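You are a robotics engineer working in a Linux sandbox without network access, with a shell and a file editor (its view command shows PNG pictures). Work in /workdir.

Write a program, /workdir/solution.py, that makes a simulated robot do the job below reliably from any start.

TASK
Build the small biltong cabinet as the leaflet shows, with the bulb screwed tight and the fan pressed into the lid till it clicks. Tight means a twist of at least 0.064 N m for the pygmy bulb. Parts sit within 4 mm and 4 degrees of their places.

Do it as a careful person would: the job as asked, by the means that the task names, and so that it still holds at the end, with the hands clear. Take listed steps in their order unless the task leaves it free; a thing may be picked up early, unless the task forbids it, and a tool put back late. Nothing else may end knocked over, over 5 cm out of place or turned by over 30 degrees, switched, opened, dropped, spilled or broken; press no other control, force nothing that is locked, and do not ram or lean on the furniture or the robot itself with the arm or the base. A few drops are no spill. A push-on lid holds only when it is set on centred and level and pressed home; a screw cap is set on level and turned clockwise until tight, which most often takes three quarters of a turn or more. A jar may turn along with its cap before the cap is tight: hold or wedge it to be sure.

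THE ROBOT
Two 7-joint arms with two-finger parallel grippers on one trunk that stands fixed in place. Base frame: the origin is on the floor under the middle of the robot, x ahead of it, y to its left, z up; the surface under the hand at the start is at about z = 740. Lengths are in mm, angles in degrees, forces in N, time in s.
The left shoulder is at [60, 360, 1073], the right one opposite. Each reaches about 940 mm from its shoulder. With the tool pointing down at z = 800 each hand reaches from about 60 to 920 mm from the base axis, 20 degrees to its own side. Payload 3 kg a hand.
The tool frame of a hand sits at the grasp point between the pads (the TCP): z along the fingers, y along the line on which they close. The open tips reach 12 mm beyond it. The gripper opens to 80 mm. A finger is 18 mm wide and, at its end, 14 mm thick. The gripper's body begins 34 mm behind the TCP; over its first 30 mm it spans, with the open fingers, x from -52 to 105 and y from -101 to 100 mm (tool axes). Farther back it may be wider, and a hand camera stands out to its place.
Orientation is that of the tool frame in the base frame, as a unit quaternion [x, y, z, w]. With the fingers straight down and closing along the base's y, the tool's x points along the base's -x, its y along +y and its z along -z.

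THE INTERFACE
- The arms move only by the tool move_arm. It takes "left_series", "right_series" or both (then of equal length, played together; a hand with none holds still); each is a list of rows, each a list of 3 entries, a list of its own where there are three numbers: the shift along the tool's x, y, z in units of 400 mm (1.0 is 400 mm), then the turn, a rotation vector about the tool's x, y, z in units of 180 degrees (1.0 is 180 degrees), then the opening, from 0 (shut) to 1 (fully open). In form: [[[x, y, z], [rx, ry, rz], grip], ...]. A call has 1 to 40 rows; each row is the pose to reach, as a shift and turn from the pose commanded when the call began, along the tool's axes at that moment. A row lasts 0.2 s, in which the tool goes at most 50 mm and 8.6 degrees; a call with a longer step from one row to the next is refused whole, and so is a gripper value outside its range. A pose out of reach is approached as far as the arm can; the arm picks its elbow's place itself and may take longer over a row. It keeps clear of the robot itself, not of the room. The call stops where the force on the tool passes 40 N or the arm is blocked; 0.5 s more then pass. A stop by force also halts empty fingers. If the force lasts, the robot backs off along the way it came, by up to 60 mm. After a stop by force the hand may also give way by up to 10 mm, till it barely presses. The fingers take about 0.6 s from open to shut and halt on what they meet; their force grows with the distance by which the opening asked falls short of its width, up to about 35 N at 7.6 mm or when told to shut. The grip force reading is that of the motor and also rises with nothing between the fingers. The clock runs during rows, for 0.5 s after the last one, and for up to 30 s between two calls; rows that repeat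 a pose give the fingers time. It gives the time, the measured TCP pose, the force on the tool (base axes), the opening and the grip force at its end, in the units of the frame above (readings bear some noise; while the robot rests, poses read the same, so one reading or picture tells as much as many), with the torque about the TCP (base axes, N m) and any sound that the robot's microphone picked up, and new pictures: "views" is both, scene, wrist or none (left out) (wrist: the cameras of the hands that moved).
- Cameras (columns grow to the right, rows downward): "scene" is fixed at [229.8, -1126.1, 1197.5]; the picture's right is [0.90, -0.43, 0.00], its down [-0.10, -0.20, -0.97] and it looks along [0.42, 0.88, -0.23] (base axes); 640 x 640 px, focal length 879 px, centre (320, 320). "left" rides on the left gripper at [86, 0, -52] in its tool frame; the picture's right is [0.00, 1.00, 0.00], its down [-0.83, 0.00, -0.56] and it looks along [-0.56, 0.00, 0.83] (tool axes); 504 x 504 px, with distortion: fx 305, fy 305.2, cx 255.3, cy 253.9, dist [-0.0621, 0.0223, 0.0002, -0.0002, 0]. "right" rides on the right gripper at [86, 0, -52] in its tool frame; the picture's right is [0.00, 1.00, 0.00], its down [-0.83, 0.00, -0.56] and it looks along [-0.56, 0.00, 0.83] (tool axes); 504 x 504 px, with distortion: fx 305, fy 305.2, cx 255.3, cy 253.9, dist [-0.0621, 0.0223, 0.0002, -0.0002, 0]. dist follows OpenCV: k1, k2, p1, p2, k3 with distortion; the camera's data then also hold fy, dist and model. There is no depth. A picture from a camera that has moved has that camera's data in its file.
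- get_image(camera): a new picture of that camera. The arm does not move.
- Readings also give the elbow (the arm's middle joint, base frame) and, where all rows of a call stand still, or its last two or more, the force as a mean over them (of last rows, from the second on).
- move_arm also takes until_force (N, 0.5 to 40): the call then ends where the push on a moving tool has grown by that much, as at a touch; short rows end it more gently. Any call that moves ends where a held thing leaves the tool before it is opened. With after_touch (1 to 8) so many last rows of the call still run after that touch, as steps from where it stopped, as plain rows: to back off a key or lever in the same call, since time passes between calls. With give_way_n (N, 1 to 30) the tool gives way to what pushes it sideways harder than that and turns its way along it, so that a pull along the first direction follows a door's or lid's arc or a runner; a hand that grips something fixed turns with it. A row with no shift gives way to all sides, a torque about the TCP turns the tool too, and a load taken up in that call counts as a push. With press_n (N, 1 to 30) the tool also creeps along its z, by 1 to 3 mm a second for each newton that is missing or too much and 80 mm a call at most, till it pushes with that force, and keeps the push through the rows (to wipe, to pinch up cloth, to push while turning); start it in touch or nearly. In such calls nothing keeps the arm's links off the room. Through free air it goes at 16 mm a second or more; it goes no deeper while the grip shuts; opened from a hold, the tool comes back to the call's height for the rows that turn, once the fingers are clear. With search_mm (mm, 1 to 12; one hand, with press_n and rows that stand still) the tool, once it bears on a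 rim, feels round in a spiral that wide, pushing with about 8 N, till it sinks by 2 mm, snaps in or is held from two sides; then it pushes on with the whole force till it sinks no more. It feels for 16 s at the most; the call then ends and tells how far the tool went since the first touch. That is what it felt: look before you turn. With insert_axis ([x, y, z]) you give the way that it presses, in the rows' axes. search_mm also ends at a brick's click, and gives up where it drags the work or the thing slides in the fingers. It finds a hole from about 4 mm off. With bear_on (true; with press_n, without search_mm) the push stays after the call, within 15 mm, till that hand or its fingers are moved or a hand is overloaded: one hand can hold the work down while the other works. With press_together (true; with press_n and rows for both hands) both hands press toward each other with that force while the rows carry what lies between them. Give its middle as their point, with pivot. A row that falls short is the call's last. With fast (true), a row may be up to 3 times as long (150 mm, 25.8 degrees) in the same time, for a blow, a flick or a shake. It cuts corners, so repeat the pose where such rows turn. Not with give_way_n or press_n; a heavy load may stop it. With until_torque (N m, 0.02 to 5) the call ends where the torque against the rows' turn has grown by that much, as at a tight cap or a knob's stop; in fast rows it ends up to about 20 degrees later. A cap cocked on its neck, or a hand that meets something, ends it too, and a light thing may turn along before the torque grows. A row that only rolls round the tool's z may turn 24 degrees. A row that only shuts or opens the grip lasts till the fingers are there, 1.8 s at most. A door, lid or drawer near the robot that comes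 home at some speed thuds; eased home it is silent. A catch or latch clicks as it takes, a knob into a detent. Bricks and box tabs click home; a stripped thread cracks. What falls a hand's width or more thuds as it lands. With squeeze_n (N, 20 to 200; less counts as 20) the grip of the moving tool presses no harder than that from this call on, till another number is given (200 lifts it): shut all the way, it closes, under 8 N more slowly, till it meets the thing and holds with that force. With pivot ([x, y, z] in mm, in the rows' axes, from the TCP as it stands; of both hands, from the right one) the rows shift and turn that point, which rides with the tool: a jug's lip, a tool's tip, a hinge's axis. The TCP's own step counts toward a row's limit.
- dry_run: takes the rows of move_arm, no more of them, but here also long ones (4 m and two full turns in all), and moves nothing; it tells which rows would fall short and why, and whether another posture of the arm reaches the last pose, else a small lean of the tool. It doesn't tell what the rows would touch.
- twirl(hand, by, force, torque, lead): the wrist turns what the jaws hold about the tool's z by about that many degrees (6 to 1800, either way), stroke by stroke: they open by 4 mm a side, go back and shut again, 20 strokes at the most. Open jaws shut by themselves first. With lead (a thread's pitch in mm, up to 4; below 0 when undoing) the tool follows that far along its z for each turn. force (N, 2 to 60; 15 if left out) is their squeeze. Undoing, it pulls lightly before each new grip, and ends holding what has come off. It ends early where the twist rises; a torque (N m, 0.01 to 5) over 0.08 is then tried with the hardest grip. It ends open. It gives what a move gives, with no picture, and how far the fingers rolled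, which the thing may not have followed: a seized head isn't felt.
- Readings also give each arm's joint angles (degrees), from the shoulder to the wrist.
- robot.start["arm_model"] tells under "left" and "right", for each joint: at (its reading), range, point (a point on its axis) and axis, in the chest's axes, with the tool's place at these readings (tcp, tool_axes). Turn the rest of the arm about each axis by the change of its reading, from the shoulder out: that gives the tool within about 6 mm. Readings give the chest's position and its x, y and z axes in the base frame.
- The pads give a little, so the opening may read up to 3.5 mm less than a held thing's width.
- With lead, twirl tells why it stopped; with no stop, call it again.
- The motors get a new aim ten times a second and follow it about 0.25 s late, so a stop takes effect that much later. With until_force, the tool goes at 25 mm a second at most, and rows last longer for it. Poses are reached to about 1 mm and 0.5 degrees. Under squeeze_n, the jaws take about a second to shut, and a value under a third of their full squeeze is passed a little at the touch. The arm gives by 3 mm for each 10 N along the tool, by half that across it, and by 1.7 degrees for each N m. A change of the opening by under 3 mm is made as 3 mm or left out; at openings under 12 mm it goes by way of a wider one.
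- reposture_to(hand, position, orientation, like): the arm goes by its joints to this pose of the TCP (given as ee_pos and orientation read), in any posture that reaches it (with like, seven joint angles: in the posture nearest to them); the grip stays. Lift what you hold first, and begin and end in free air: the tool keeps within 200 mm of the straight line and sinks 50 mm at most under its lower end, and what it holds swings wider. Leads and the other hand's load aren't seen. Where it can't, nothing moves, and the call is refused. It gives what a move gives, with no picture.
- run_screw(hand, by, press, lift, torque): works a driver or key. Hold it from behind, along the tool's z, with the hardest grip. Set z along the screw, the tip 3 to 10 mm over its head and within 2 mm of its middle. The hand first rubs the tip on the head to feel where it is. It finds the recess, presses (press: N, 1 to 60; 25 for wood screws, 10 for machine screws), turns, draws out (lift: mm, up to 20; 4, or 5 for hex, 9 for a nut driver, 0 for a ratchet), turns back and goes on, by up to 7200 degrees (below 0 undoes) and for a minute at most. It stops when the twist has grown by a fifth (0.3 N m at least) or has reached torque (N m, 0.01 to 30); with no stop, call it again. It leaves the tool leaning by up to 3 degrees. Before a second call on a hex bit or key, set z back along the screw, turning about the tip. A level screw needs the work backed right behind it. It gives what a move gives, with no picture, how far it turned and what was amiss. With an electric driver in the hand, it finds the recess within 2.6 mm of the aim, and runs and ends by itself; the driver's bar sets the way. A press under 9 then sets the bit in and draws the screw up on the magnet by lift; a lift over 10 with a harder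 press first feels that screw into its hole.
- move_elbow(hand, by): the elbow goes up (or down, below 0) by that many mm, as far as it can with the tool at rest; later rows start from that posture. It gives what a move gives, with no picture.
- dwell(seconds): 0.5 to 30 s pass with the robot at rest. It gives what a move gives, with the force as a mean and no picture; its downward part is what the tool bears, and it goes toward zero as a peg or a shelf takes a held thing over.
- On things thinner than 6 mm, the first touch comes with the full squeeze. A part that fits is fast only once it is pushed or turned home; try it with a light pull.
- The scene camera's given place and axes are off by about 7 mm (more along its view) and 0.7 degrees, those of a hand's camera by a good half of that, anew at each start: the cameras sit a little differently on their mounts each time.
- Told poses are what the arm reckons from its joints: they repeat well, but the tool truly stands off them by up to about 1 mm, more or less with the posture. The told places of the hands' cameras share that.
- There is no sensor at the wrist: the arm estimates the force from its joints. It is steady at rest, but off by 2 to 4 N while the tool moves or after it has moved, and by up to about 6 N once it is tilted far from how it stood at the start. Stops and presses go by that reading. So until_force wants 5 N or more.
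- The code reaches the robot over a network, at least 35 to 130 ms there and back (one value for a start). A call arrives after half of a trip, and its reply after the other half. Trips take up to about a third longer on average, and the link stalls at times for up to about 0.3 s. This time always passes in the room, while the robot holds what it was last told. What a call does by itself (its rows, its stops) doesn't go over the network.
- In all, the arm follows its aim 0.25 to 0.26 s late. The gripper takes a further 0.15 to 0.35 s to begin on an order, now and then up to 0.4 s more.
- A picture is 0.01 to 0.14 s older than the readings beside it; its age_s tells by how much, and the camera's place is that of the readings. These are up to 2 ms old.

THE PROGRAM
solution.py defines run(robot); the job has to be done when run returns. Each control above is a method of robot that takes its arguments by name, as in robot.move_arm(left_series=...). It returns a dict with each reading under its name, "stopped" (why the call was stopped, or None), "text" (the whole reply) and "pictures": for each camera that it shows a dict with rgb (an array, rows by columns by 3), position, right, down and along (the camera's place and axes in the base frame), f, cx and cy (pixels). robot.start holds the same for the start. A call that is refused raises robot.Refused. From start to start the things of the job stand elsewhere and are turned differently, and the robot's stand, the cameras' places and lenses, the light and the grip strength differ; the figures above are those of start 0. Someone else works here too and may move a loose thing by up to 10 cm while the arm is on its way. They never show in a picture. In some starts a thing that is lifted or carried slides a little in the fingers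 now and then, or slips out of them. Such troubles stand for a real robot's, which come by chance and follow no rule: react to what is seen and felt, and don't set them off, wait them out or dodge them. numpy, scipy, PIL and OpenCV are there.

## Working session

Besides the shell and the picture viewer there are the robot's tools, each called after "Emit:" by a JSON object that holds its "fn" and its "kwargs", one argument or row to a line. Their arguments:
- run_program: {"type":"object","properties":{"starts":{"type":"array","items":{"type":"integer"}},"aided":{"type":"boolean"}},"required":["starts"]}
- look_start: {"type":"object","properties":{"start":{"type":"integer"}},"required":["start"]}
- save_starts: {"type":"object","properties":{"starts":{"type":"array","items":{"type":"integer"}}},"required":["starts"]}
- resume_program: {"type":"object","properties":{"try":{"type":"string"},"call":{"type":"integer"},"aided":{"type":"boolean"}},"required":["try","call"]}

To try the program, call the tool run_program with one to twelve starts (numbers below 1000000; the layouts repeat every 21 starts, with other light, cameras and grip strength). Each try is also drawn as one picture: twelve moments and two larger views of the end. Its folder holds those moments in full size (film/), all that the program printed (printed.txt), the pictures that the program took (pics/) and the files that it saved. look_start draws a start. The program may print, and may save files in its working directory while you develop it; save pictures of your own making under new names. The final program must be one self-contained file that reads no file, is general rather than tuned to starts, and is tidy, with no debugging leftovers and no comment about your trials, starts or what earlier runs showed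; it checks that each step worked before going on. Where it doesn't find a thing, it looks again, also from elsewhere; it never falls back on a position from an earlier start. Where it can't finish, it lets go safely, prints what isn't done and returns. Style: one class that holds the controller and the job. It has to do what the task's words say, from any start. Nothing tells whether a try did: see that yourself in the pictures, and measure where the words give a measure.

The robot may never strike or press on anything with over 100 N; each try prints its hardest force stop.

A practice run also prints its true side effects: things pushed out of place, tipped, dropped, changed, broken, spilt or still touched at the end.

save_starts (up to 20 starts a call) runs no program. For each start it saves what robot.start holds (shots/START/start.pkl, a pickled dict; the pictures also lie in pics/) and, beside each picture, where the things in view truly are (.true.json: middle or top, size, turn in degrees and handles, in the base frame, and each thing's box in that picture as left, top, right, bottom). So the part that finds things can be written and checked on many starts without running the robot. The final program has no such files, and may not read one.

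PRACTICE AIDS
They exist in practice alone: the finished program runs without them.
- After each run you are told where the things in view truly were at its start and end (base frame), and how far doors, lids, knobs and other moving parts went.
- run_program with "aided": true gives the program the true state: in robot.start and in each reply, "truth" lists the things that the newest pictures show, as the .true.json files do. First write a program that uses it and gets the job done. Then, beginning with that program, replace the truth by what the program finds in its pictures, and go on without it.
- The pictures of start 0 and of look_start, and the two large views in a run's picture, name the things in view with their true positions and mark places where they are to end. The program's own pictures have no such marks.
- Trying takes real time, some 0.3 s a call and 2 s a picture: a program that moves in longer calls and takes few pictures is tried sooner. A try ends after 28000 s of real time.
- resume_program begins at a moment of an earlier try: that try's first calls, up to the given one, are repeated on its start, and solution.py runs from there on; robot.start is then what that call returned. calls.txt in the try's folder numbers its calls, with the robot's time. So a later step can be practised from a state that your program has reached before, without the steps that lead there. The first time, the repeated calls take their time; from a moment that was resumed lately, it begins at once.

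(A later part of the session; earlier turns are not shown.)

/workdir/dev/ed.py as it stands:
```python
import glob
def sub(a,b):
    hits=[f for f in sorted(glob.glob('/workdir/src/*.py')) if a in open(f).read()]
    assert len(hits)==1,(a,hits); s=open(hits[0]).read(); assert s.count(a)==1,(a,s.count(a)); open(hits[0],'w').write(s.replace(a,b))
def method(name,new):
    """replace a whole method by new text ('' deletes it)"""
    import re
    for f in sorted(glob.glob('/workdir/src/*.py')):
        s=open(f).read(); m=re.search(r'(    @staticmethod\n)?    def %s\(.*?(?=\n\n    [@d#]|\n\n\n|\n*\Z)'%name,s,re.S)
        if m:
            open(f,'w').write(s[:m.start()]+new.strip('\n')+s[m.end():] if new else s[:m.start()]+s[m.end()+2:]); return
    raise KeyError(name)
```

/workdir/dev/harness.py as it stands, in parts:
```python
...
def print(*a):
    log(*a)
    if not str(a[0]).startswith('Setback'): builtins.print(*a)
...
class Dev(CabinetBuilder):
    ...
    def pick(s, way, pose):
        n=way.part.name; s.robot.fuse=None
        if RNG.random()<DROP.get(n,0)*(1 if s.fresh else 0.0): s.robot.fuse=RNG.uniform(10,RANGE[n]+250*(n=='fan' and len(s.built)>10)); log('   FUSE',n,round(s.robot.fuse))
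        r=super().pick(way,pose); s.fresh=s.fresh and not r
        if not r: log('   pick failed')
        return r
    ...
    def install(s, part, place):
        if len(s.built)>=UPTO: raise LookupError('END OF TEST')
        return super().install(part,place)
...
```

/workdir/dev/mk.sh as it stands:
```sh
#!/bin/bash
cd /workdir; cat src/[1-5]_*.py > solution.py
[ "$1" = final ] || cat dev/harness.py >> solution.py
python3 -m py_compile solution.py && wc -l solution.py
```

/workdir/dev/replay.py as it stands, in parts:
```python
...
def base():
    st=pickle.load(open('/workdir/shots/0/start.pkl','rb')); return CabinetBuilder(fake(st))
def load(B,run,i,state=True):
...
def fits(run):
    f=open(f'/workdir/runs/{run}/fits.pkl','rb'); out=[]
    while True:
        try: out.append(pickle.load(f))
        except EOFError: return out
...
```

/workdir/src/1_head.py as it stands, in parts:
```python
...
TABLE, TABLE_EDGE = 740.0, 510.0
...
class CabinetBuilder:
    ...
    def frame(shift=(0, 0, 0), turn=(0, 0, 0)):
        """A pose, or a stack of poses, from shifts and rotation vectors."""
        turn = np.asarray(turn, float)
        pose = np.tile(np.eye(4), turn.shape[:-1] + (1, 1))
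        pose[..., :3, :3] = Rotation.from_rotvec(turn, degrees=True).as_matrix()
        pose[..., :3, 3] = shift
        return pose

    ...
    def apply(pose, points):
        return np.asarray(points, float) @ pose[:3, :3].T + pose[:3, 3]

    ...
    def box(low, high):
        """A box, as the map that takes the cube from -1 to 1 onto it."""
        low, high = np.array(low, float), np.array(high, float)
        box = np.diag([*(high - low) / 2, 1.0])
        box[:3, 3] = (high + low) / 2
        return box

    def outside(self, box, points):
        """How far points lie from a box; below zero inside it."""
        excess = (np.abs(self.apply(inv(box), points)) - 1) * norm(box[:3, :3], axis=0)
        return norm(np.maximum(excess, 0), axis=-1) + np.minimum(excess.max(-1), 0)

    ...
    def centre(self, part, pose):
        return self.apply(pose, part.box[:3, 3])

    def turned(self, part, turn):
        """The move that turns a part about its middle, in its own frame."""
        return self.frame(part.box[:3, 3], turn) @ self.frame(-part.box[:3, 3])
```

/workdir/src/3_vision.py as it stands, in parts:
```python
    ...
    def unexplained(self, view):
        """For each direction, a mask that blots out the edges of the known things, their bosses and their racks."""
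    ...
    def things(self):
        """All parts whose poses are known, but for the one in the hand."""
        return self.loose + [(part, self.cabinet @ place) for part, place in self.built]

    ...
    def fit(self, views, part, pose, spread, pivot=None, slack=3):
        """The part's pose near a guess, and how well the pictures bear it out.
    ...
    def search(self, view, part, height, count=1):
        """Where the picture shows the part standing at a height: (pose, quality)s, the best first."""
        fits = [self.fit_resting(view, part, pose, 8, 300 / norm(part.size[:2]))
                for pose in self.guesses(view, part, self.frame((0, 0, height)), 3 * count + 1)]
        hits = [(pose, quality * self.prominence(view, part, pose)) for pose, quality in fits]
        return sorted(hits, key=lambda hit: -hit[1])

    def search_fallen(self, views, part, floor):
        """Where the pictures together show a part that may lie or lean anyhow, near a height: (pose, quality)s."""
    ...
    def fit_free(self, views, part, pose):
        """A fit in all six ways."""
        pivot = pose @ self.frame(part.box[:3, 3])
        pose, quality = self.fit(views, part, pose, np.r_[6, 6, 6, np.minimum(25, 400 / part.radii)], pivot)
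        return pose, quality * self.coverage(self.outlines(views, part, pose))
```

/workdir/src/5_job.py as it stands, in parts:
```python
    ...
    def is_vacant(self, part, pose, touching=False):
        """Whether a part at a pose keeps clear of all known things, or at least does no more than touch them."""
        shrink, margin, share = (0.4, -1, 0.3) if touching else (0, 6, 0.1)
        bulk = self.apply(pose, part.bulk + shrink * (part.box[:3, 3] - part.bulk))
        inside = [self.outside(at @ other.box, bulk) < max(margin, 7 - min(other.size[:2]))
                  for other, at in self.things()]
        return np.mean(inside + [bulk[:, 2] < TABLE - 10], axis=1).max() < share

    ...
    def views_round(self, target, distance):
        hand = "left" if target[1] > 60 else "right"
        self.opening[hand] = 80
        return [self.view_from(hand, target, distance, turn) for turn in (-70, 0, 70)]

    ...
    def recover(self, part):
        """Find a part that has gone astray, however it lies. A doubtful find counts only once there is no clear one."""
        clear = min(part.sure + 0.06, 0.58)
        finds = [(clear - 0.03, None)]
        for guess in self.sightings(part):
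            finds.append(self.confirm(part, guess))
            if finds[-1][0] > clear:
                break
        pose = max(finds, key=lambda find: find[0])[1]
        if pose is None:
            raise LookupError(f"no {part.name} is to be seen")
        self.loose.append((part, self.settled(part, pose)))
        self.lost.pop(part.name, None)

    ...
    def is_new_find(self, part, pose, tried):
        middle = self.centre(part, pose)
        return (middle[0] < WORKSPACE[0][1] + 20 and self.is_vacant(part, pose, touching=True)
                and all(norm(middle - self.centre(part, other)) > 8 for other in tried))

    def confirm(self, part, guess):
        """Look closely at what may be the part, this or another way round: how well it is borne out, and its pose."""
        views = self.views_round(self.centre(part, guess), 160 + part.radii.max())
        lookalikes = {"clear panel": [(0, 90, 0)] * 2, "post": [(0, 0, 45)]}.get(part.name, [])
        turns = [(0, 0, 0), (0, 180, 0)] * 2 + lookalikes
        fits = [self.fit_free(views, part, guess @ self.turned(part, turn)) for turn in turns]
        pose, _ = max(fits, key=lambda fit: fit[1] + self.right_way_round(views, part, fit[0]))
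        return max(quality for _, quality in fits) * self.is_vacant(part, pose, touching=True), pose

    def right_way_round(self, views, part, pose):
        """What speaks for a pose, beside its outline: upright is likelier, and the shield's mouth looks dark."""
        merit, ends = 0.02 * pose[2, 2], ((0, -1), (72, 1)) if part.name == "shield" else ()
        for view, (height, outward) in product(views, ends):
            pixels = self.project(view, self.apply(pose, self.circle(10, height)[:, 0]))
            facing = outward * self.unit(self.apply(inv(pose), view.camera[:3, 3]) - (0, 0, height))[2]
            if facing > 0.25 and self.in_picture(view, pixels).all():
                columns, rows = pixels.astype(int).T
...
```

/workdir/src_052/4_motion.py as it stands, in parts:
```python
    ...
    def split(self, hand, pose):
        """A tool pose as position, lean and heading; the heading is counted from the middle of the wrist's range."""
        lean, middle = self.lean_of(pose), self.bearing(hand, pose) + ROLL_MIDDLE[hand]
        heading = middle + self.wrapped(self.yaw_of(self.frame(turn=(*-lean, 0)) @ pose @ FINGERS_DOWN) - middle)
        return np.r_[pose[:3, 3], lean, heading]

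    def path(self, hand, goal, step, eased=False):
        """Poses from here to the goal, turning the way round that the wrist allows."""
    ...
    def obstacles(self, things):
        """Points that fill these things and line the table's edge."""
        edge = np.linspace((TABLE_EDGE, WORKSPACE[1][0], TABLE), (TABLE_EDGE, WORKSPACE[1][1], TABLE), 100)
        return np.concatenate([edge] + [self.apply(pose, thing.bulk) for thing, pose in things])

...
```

View /tmp/m.png

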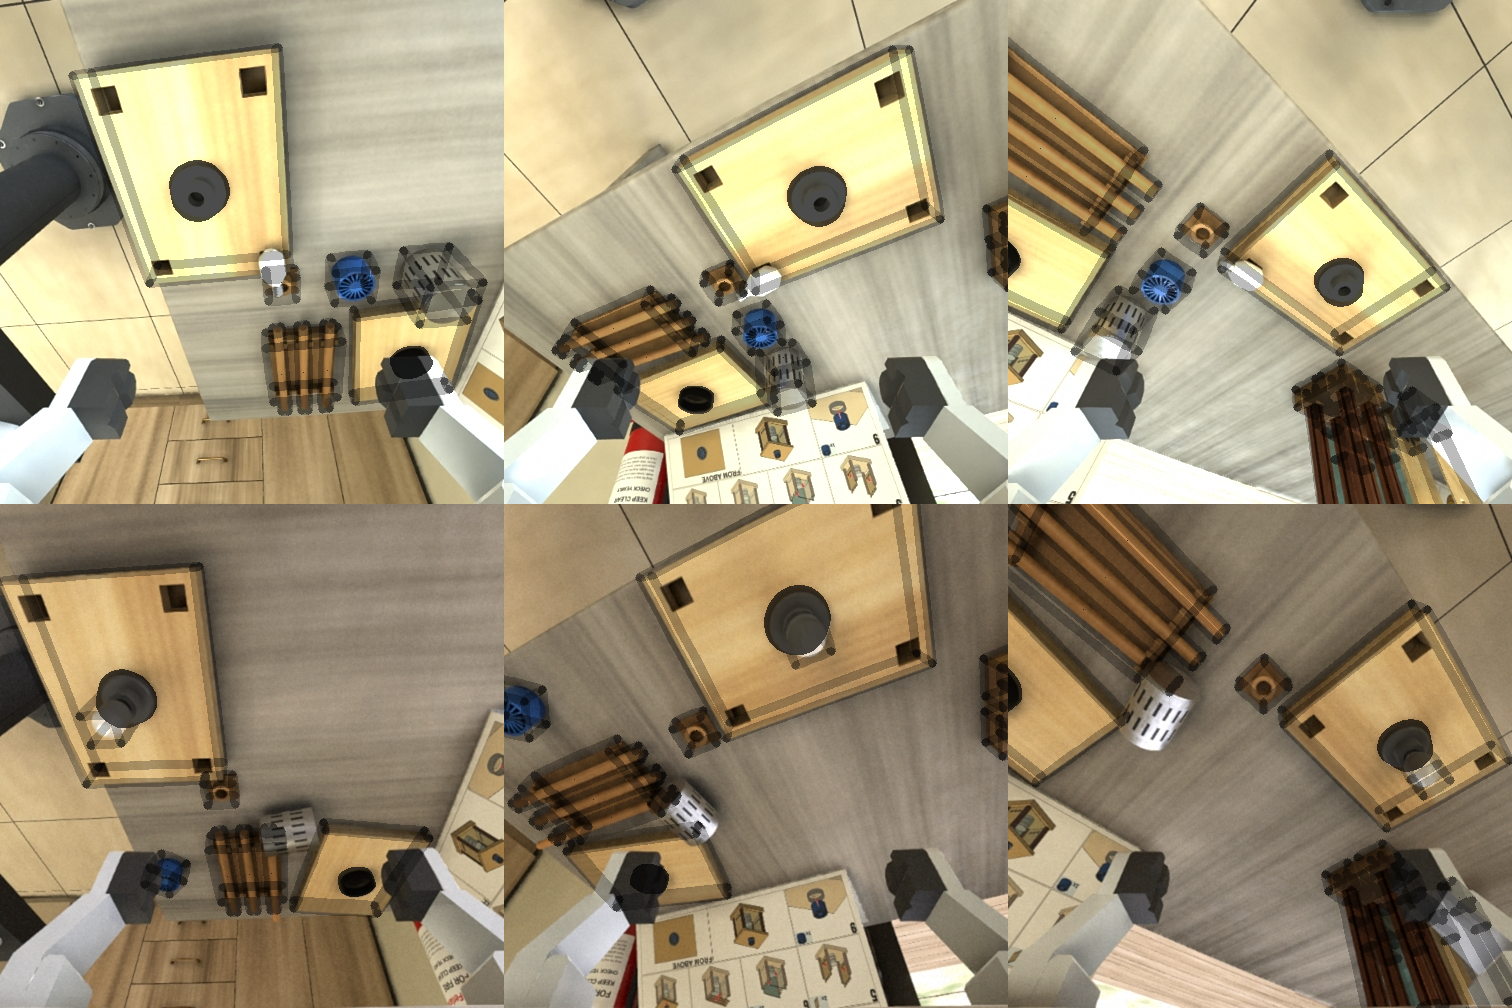

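```bash
cd /workdir/dev; cat > r19.py <<'E'
from replay import *
import warnings; warnings.simplefilter('ignore')
B=base(); run='052_start140'; p=B.parts['shield']; c=np.array((757.4,-48.2,769.4))
T=B.frame(c,(0,0,9.7+90))@B.frame(turn=(90,0,0))@B.frame(-p.box[:3,3])
F=fits(run)
for tint in ((-0.05,-0.1,0.4),(0.05,0.0,0.55)):
  p.tint=tint; print(tint)
  for i in (56,59,67,84,87):
    V=[load(B,run,k) for k in (i-2,i-1,i)]; g=[f for f in F if f[0]==i][0][3]
    P,q=B.fit_free(V,p,T); out=[]
    t0=time.time()
    for turn in (0,180):
        gg=g@B.turned(p,(0,turn,0)); R,_=B.fit(V,p,gg,(25,25,25,30,30,30),gg@B.frame(p.box[:3,3]),9); R,qq=B.fit_free(V,p,R); out.append((float(round(qq,2)),round(norm(B.centre(p,R)-c)),float((R[:3,2]@T[:3,2]).round(1))))
    print(' ',i,'true q %.2f'%q,'guess off',round(norm(B.centre(p,g)-c)),(g[:3,2]@T[:3,2]).round(1),out,'%.0fs'%(time.time()-t0))
  for ns in ((48,49,50),(60,61,62,63,64),(74,75,76,77,78)):
    V=[load(B,run,k) for k in ns]
    for v in V: v.mask=B.unexplained(v)
    H=sorted(B.search_fallen(V,p,TABLE),key=lambda h:-h[1]); print('  ',[(float(round(q,2)),round(norm(B.centre(p,P)-c))) for P,q in H[:8] if B.is_new_find(p,P,[])])
E
python3 r19.py
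```

```text
(-0.05, -0.1, 0.4)
  56 true q 0.53 guess off 24 0.4 [(0.35, 15, 0.2), (0.21, 28, -0.6)] 1s
  59 true q 0.51 guess off 19 0.0 [(0.32, 16, -0.0), (0.33, 12, 0.1)] 1s
  67 true q 0.52 guess off 22 -0.1 [(0.31, 24, 0.1), (0.21, 19, -0.1)] 1s
  84 true q 0.53 guess off 34 -0.5 [(0.3, 19, -0.1), (0.23, 28, 0.0)] 1s
  87 true q 0.52 guess off 29 0.3 [(0.3, 21, 0.1), (0.22, 10, 0.3)] 0s
   [(0.36, 29), (0.36, 21), (0.31, 12), (0.29, 19), (0.29, 36)]
   [(0.4, 37), (0.4, 31), (0.36, 230), (0.35, 35)]
   [(0.34, 2), (0.34, 230)]
(0.05, 0.0, 0.55)
  56 true q 0.58 guess off 24 0.4 [(0.34, 16, 0.3), (0.2, 18, -0.2)] 0s
  59 true q 0.56 guess off 19 0.0 [(0.37, 27, -0.2), (0.26, 13, 0.1)] 0s
  67 true q 0.55 guess off 22 -0.1 [(0.29, 22, 0.2), (0.22, 18, -0.0)] 0s
  84 true q 0.56 guess off 34 -0.5 [(0.29, 22, -0.0), (0.21, 13, 0.1)] 0s
  87 true q 0.57 guess off 29 0.3 [(0.21, 19, 0.4), (0.24, 10, -0.0)] 0s
   [(0.35, 30)]
   []
   []
```

```bash
cd /workdir && cat > /tmp/e.py <<'E'
import sys; sys.path.insert(0,'/workdir/dev')
from ed import *
method('confirm','''    def confirm(self, part, guess):
        """Look closely at what may be the part, this or another way round: how well it is borne out, and its pose."""
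        middle = self.centre(part, guess)
        views = self.views_round(middle, 160 + part.radii.max())
        fits = [self.fit_free(views, part, guess)]
        for yaw in range(0, 360, 30) if not part.symmetry else ():
            pivot = self.frame(middle, (0, 0, yaw))
            lying = pivot @ self.frame(turn=(90, 0, 0)) @ self.frame(-part.box[:3, 3])
            fits.append(self.fit_free(views, part, self.fit(views, part, lying, (25, 25, 20, 8, 0, 16), pivot, 6)[0]))
        guess = max(fits, key=lambda fit: fit[1])[0]
        lookalikes = {"clear panel": [(0, 90, 0)] * 2, "post": [(0, 0, 45)]}.get(part.name, [])
        turns = [(0, 0, 0), (0, 180, 0), (0, 180, 0)] + lookalikes
        fits += [self.fit_free(views, part, guess @ self.turned(part, turn)) for turn in turns]
        pose, _ = max(fits, key=lambda fit: fit[1] + self.right_way_round(views, part, fit[0]))
        return max(quality for _, quality in fits) * self.is_vacant(part, pose, touching=True), pose
''')
sub('finds = [(clear - 0.03, None)]','finds = [(0.43, None)]')
E
python3 /tmp/e.py; cd dev; cat > r20.py <<'E'
from replay import *
import warnings,re; warnings.simplefilter('ignore')
B=base()
for f in sorted(glob.glob('/workdir/runs/04[0-9]*/log.txt')+glob.glob('/workdir/runs/05[0-2]*/log.txt')):
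    run=f.split('/')[-2]; F=None; seen=0
    for l in open(f):
        m=re.search(r'v(\d+) confirm (\S+) q (.*) (True|False) (\S+)',l)
        if not m or not glob.glob(f'/workdir/runs/{run}/v{int(m.group(1)):03d}.pkl'): continue
        F=F or fits(run); i=int(m.group(1)); ff=[x for x in F if x[0]==i][0]; p=B.parts[ff[2]]
        if p.symmetry: continue
        seen+=1
        if seen>7 and '140' not in run: continue
        V=[load(B,run,k) for k in (i-2,i-1,i)]; B.views_round=lambda *a:V
        q,P=B.confirm(p,ff[3]); print(run[:12],i,p.name,'old',max(map(float,m.group(3).split())),m.group(4)[0],m.group(5),'new %.2f'%q,B.centre(p,P).round(),round(np.degrees(np.arccos(P[2,2]))),flush=True)
E
time timeout 570 python3 r20.py
```

```text
040_start76 9 shield old 0.83 T ([924,,39,774]|1) new 0.83 [924.  39. 774.] 1
040_start76 15 shield old 0.77 T ([851,,72,774]|0) new 0.77 [851.  72. 774.] 0
041_start76 9 shield old 0.8 T ([942,,23,774]|1) new 0.80 [942.  23. 774.] 1
041_start76 15 shield old 0.74 T ([924,,37,767]|89) new 0.64 [922.  36. 768.] 91
041_start76 21 shield old 0.86 T ([893,,32,780]|18) new 0.85 [894.  33. 780.] 162
041_start76 27 shield old 0.83 T ([893,,33,780]|18) new 0.84 [893.  33. 780.] 162
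041_start76 33 shield old 0.88 T ([893,,31,780]|18) new 0.88 [894.  33. 781.] 162
041_start76 39 shield old 0.87 T ([892,,32,781]|19) new 0.86 [894.  33. 780.] 163
041_start76 45 shield old 0.85 T ([893,,33,780]|18) new 0.85 [894.  33. 780.] 162
042_start76 6 shield old 0.86 T ([893,,33,780]|18) new 0.86 [893.  33. 780.] 162
042_start76 12 shield old 0.86 T ([893,,31,780]|18) new 0.82 [894.  33. 780.] 162
042_start76 18 shield old 0.83 T ([893,,32,780]|18) new 0.83 [894.  33. 780.] 162
042_start76 24 shield old 0.83 T ([893,,32,780]|18) new 0.81 [894.  33. 780.] 162
042_start76 30 shield old 0.84 T ([893,,33,780]|18) new 0.84 [894.  33. 780.] 162
042_start76 36 shield old 0.87 T ([893,,33,780]|19) new 0.87 [894.  32. 780.] 162
042_start76 42 shield old 0.86 T ([892,,31,781]|18) new 0.85 [893.  32. 780.] 163
043_start88 91 fan old 0.82 T ([,563,-127,,755]|0) new 0.82 [ 563. -127.  755.] 0
043_start91 102 fan old 0.83 T ([568,-77,754]|0) new 0.83 [568. -77. 754.] 0
046_start100 38 shield old 0.62 T ([839,,72,768]|91) new 0.62 [857.  63. 787.] 82
048_start100 6 shield old 0.6 T ([722,,17,767]|90) new 0.62 [722.  17. 767.] 90
048_start100 14 shield old 0.82 T ([,576,-245,,775]|0) new 0.82 [ 576. -245.  775.] 0
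049_start114 35 fan old 0.82 T ([851,,75,755]|0) new 0.82 [851.  75. 755.] 0
049_start115 87 fan old 0.82 T ([,558,-217,,755]|1) new 0.82 [ 558. -217.  755.] 1
049_start116 35 fan old 0.81 T ([802,,68,756]|0) new 0.81 [802.  68. 756.] 0
049_start116 43 fan old 0.8 T ([720,,28,756]|0) new 0.80 [720.  28. 756.] 0
050_start126 38 shield old 0.71 T ([814,,68,768]|93) new 0.72 [814.  68. 768.] 87
050_start126 46 shield old 0.64 T ([569,-33,768]|90) new 0.63 [569. -33. 768.] 87
050_start126 54 shield old 0.84 T ([573,-59,775]|1) new 0.84 [573. -59. 775.] 1
050_start129 35 fan old 0.84 T ([622,-96,754]|0) new 0.84 [622. -96. 754.] 0
051_start130 35 fan old 0.84 T ([,597,-111,,755]|0) new 0.84 [ 597. -111.  755.] 0
051_start131 35 fan old 0.75 T ([711,,87,755]|0) new 0.75 [711.  87. 755.] 0
051_start132 35 fan old 0.82 T ([818,,34,755]|0) new 0.82 [818.  34. 755.] 0
051_start132 43 fan old 0.82 T ([770,,18,754]|0) new 0.82 [770.  18. 754.] 0
051_start134 38 shield old 0.94 T ([924,,40,775]|1) new 0.94 [924.  40. 775.] 1
051_start134 44 shield old 0.87 T ([872,,54,775]|1) new 0.87 [872.  54. 775.] 1
051_start136 57 shield old 0.72 T ([827,,70,768]|93) new 0.72 [827.  70. 767.] 88
051_start136 64 shield old 0.72 T ([734,,91,768]|92) new 0.72 [734.  91. 768.] 88
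051_start136 72 shield old 0.86 T ([564,-29,780]|20) new 0.86 [565. -29. 781.] 162
052_start139 36 bulb old 0.24 F ([970,-64,771]|2) new 0.38 [990. -70. 779.] 109
052_start139 44 bulb old 0.37 F ([,856,-140,,763]|70) new 0.00 [ 865. -141.  753.] 86
052_start139 47 bulb old 0.49 F ([594,148,775]|37) new 0.49 [598. 165. 788.] 116
052_start139 50 bulb old 0.33 F ([,847,-152,,764]|19) new 0.38 [ 860. -146.  762.] 76
052_start139 61 bulb old 0.35 F ([,846,-138,,770]|127) new 0.00 [ 853. -150.  755.] 99
052_start139 64 bulb old 0.16 F ([517,318,768]|8) new 0.23 [513. 289. 783.] 101
052_start140 31 bulb old 0.76 T ([635,,91,803]|0) new 0.76 [635.  91. 803.] 0
052_start140 42 fan old 0.79 T ([511,-78,755]|1) new 0.79 [511. -78. 755.] 1
052_start140 53 shield old 0.12 F ([812,-85,745]|59) new 0.00 [800. -54. 727.] 80
052_start140 56 shield old 0.19 F ([751,-63,760]|84) new 0.56 [756. -49. 768.] 90
052_start140 59 shield old 0.26 F ([757,-52,752]|33) new 0.51 [757. -51. 749.] 35
052_start140 67 shield old 0.34 F ([771,-63,775]|88) new 0.55 [756. -49. 768.] 90
052_start140 70 shield old 0.25 F ([957,,48,769]|17) new 0.42 [959.  49. 769.] 17
052_start140 73 shield old 0.16 F ([967,,49,775]|29) new 0.46 [983.  36. 793.] 77
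052_start140 81 shield old 0.16 F ([,836,-182,,768]|11) new 0.00 [ 851. -194.  759.] 80
052_start140 84 shield old 0.19 F ([784,-62,767]|75) new 0.61 [756. -49. 768.] 90
052_start140 87 shield old 0.18 F ([754,-61,750]|88) new 0.55 [756. -49. 768.] 90
052_start140 93 shield old 0.18 F ([526,,83,799]|96) new 0.24 [506.  91. 809.] 88
052_start140 96 shield old 0.22 F ([804,-41,752]|54) new 0.33 [803. -41. 752.] 54
052_start140 99 shield old 0.22 F ([792,-53,755]|50) new 0.63 [756. -49. 768.] 90
052_start141 50 bulb old 0.62 T ([612,-45,753]|89) new 0.73 [612. -45. 754.] 93
052_start141 57 bulb old 0.65 T ([576,-61,753]|89) new 0.67 [576. -61. 753.] 89
052_start141 64 bulb old 0.7 T ([576,-61,753]|89) new 0.70 [576. -61. 753.] 89
052_start141 71 bulb old 0.72 T ([576,-61,753]|89) new 0.72 [576. -61. 753.] 89
052_start141 78 bulb old 0.68 T ([576,-62,753]|89) new 0.70 [576. -62. 753.] 89
052_start141 85 bulb old 0.69 T ([575,-60,753]|89) new 0.70 [575. -60. 753.] 89
052_start141 92 bulb old 0.55 F ([575,-59,752]|83) new 0.70 [576. -59. 753.] 89
052_start142 34 bulb old 0.66 T ([767,,,9,753]|91) new 0.67 [767.   9. 753.] 91
052_start142 41 bulb old 0.7 T ([576,-30,754]|90) new 0.71 [576. -30. 754.] 90
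052_start142 48 bulb old 0.7 T ([576,-31,753]|90) new 0.71 [576. -31. 753.] 90
052_start142 55 bulb old 0.71 T ([577,-31,753]|91) new 0.72 [577. -31. 753.] 91
052_start142 62 bulb old 0.71 T ([577,-31,753]|91) new 0.72 [577. -31. 753.] 91
052_start142 69 bulb old 0.71 T ([575,-30,753]|91) new 0.71 [575. -30. 753.] 91
052_start142 76 bulb old 0.71 T ([575,-30,753]|91) new 0.72 [575. -30. 753.] 91
052_start143 31 bulb old 0.54 F ([946,,35,785]|37) new 0.58 [948.  42. 783.] 37
052_start143 34 bulb old 0.85 T ([670,,14,770]|0) new 0.85 [670.  14. 770.] 0
052_start143 48 shield old 0.66 T ([732,,71,775]|1) new 0.66 [732.  71. 775.] 1
052_start144 31 bulb old 0.83 T ([671,,15,772]|1) new 0.83 [671.  15. 772.] 1
052_start144 43 fan old 0.83 T ([752,,,6,756]|1) new 0.83 [752.   6. 756.] 1
052_start144 54 shield old 0.72 T ([759,,35,776]|0) new 0.72 [759.  35. 776.] 0
052_start145 38 shield old 0.7 T ([658,131,810]|1) new 0.70 [658. 131. 810.] 1
052_start145 46 shield old 0.71 T ([659,132,810]|1) new 0.71 [659. 132. 810.] 1
052_start145 52 shield old 0.69 T ([662,131,810]|1) new 0.69 [662. 131. 810.] 1
real	4m6.983s
user	4m7.313s
sys	0m2.093s
```

```bash
cd /workdir && cat > /tmp/e.py <<'E'
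import sys; sys.path.insert(0,'/workdir/dev')
from ed import *
method('confirm','''    def confirm(self, part, guess):
        """Look closely at what may be the part, this or another way round: how well it is borne out, and its pose."""
        middle = self.centre(part, guess)
        views, starts = self.views_round(middle, 160 + part.radii.max()), [guess]
        for yaw in range(0, 360, 30) if not part.symmetry else ():
            pivot = self.frame(middle, (0, 0, yaw))
            lying = pivot @ self.frame(turn=(90, 0, 0)) @ self.frame(-part.box[:3, 3])
            starts.append(self.fit(views, part, lying, (25, 25, 20, 8, 0, 16), pivot, 6)[0])
        fits = [self.fit_stray(views, part, start) for start in starts]
        guess = max(fits, key=lambda fit: fit[1])[0]
        lookalikes = {"clear panel": [(0, 90, 0)] * 2, "post": [(0, 0, 45)]}.get(part.name, [])
        turns = [(0, 0, 0), (0, 180, 0), (0, 180, 0)] + lookalikes
        fits += [self.fit_stray(views, part, guess @ self.turned(part, turn)) for turn in turns]
        pose, _ = max(fits, key=lambda fit: fit[1] + self.right_way_round(views, part, fit[0]))
        return max(quality for _, quality in fits), pose

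    def fit_stray(self, views, part, guess):
        """A free fit that counts only if the part rests on the table or on a known thing, and is sunk into neither."""
        pose, quality = self.fit_free(views, part, guess)
        gap = self.apply(pose, part.bulk)[:, 2].min() - TABLE
        rests = min(gap, self.outside(pose @ part.box, self.obstacles(self.things() + self.racks)).min()) < 9
        return pose, quality * (rests and gap > -9 and self.is_vacant(part, pose, touching=True))
''')
E
python3 /tmp/e.py; cd dev; sed -i 's/        if p.symmetry: continue/        if p.name=="fan" or "041_" in run or "042_" in run or (p.name=="bulb" and seen>2 and "139" not in run): continue/' r20.py; sed -i "s/q,P=B.confirm(p,ff\[3\]); print(/q,P=B.confirm(p,ff[3]); o=np.array(list(map(float,re.findall(r'-?\\\\d+',m.group(5))))); same=m.group(4)=='True' and q>0.55 and norm(o[:3]-B.centre(p,P))<4; tot=globals().get('tot',0)+1\n        if not same and (m.group(4)=='True' or q>0.35): print(tot,/" r20.py; time timeout 575 python3 r20.py
```

```text
23 047_start94 24 end panel old 0.55 T ([543,499,742]|90) new 0.55 [543. 499. 742.] 90
30 049_start105 104 rod old 0.34 F ([674,-78,770]|20) new 0.37 [677. -71. 778.] 21
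36 049_start116 80 end panel old 0.55 T ([538,491,742]|90) new 0.55 [538. 491. 742.] 90
48 050_start121 47 post old 0.56 T ([785,292,745]|90) new 0.62 [785. 295. 749.] 90
100 051_start137 77 end panel old 0.52 T ([569,376,741]|90) new 0.52 [569. 376. 741.] 90
101 051_start137 83 end panel old 0.49 F ([542,499,741]|90) new 0.49 [542. 499. 741.] 90
105 051_start137 126 clear panel old 0.55 T ([590,359,759]|86) new 0.55 [590. 359. 759.] 86
109 052_start139 44 bulb old 0.37 F ([,856,-140,,763]|70) new 0.42 [ 856. -152.  771.] 77
110 052_start139 47 bulb old 0.49 F ([594,148,775]|37) new 0.47 [599. 161. 778.] 105
111 052_start139 50 bulb old 0.33 F ([,847,-152,,764]|19) new 0.39 [ 854. -144.  771.] 77
112 052_start139 61 bulb old 0.35 F ([,846,-138,,770]|127) new 0.39 [ 856. -145.  768.] 77
113 052_start139 64 bulb old 0.16 F ([517,318,768]|8) new 0.37 [527. 288. 759.] 90
116 052_start140 56 shield old 0.19 F ([751,-63,760]|84) new 0.54 [756. -49. 768.] 90
117 052_start140 59 shield old 0.26 F ([757,-52,752]|33) new 0.52 [756. -49. 768.] 90
118 052_start140 67 shield old 0.34 F ([771,-63,775]|88) new 0.55 [756. -49. 768.] 90
122 052_start140 84 shield old 0.19 F ([784,-62,767]|75) new 0.61 [756. -49. 767.] 90
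123 052_start140 87 shield old 0.18 F ([754,-61,750]|88) new 0.55 [756. -49. 768.] 90
126 052_start140 99 shield old 0.22 F ([792,-53,755]|50) new 0.63 [756. -49. 768.] 90
real	3m15.436s
user	3m17.920s
sys	0m2.389s
```

```bash
cd /workdir && cat dev/mkrig.sh; sed -i "s/if RNG.random()<DROP.get(n,0)\*(1 if s.fresh else 0.0)/if s.robot.start.get('truth') and RNG.random()<DROP.get(n,0)*(1 if s.fresh else 0.0)/; s/if len(s.built)>=UPTO:/if s.robot.start.get('truth') and len(s.built)>=UPTO:/" dev/harness.py; (cd dev && time python3 smoke.py q 0 2>&1 | tail -5); awk 'length>120' src/*.py; rm -rf src_054; cp -r src src_054; dev/mkrig.sh "{'bulb':1,'shield':0.7}" 3
```

```text
#!/bin/bash
# usage: mkrig.sh "{'post':0.5}" upto
cd /workdir; dev/mk.sh; echo "DROP=$1; UPTO=${2:-99}" >> solution.py
    between_supports end panel 16 [ 598.   140.  1050.5   -0.    -0.    90. ]
The cabinet is built.
0 397 3326 84 over 2 roll 138 7s base:l-9/0/c0 fan:r29/0/c0 shield:r205/42/c27 rod:r90/0/c76 rod:r90/0/c73 lid:r195/21/c11 fan:r20/0/c0
1889 solution.py
real	0m7.677s
user	0m7.747s
sys	0m0.144s
```

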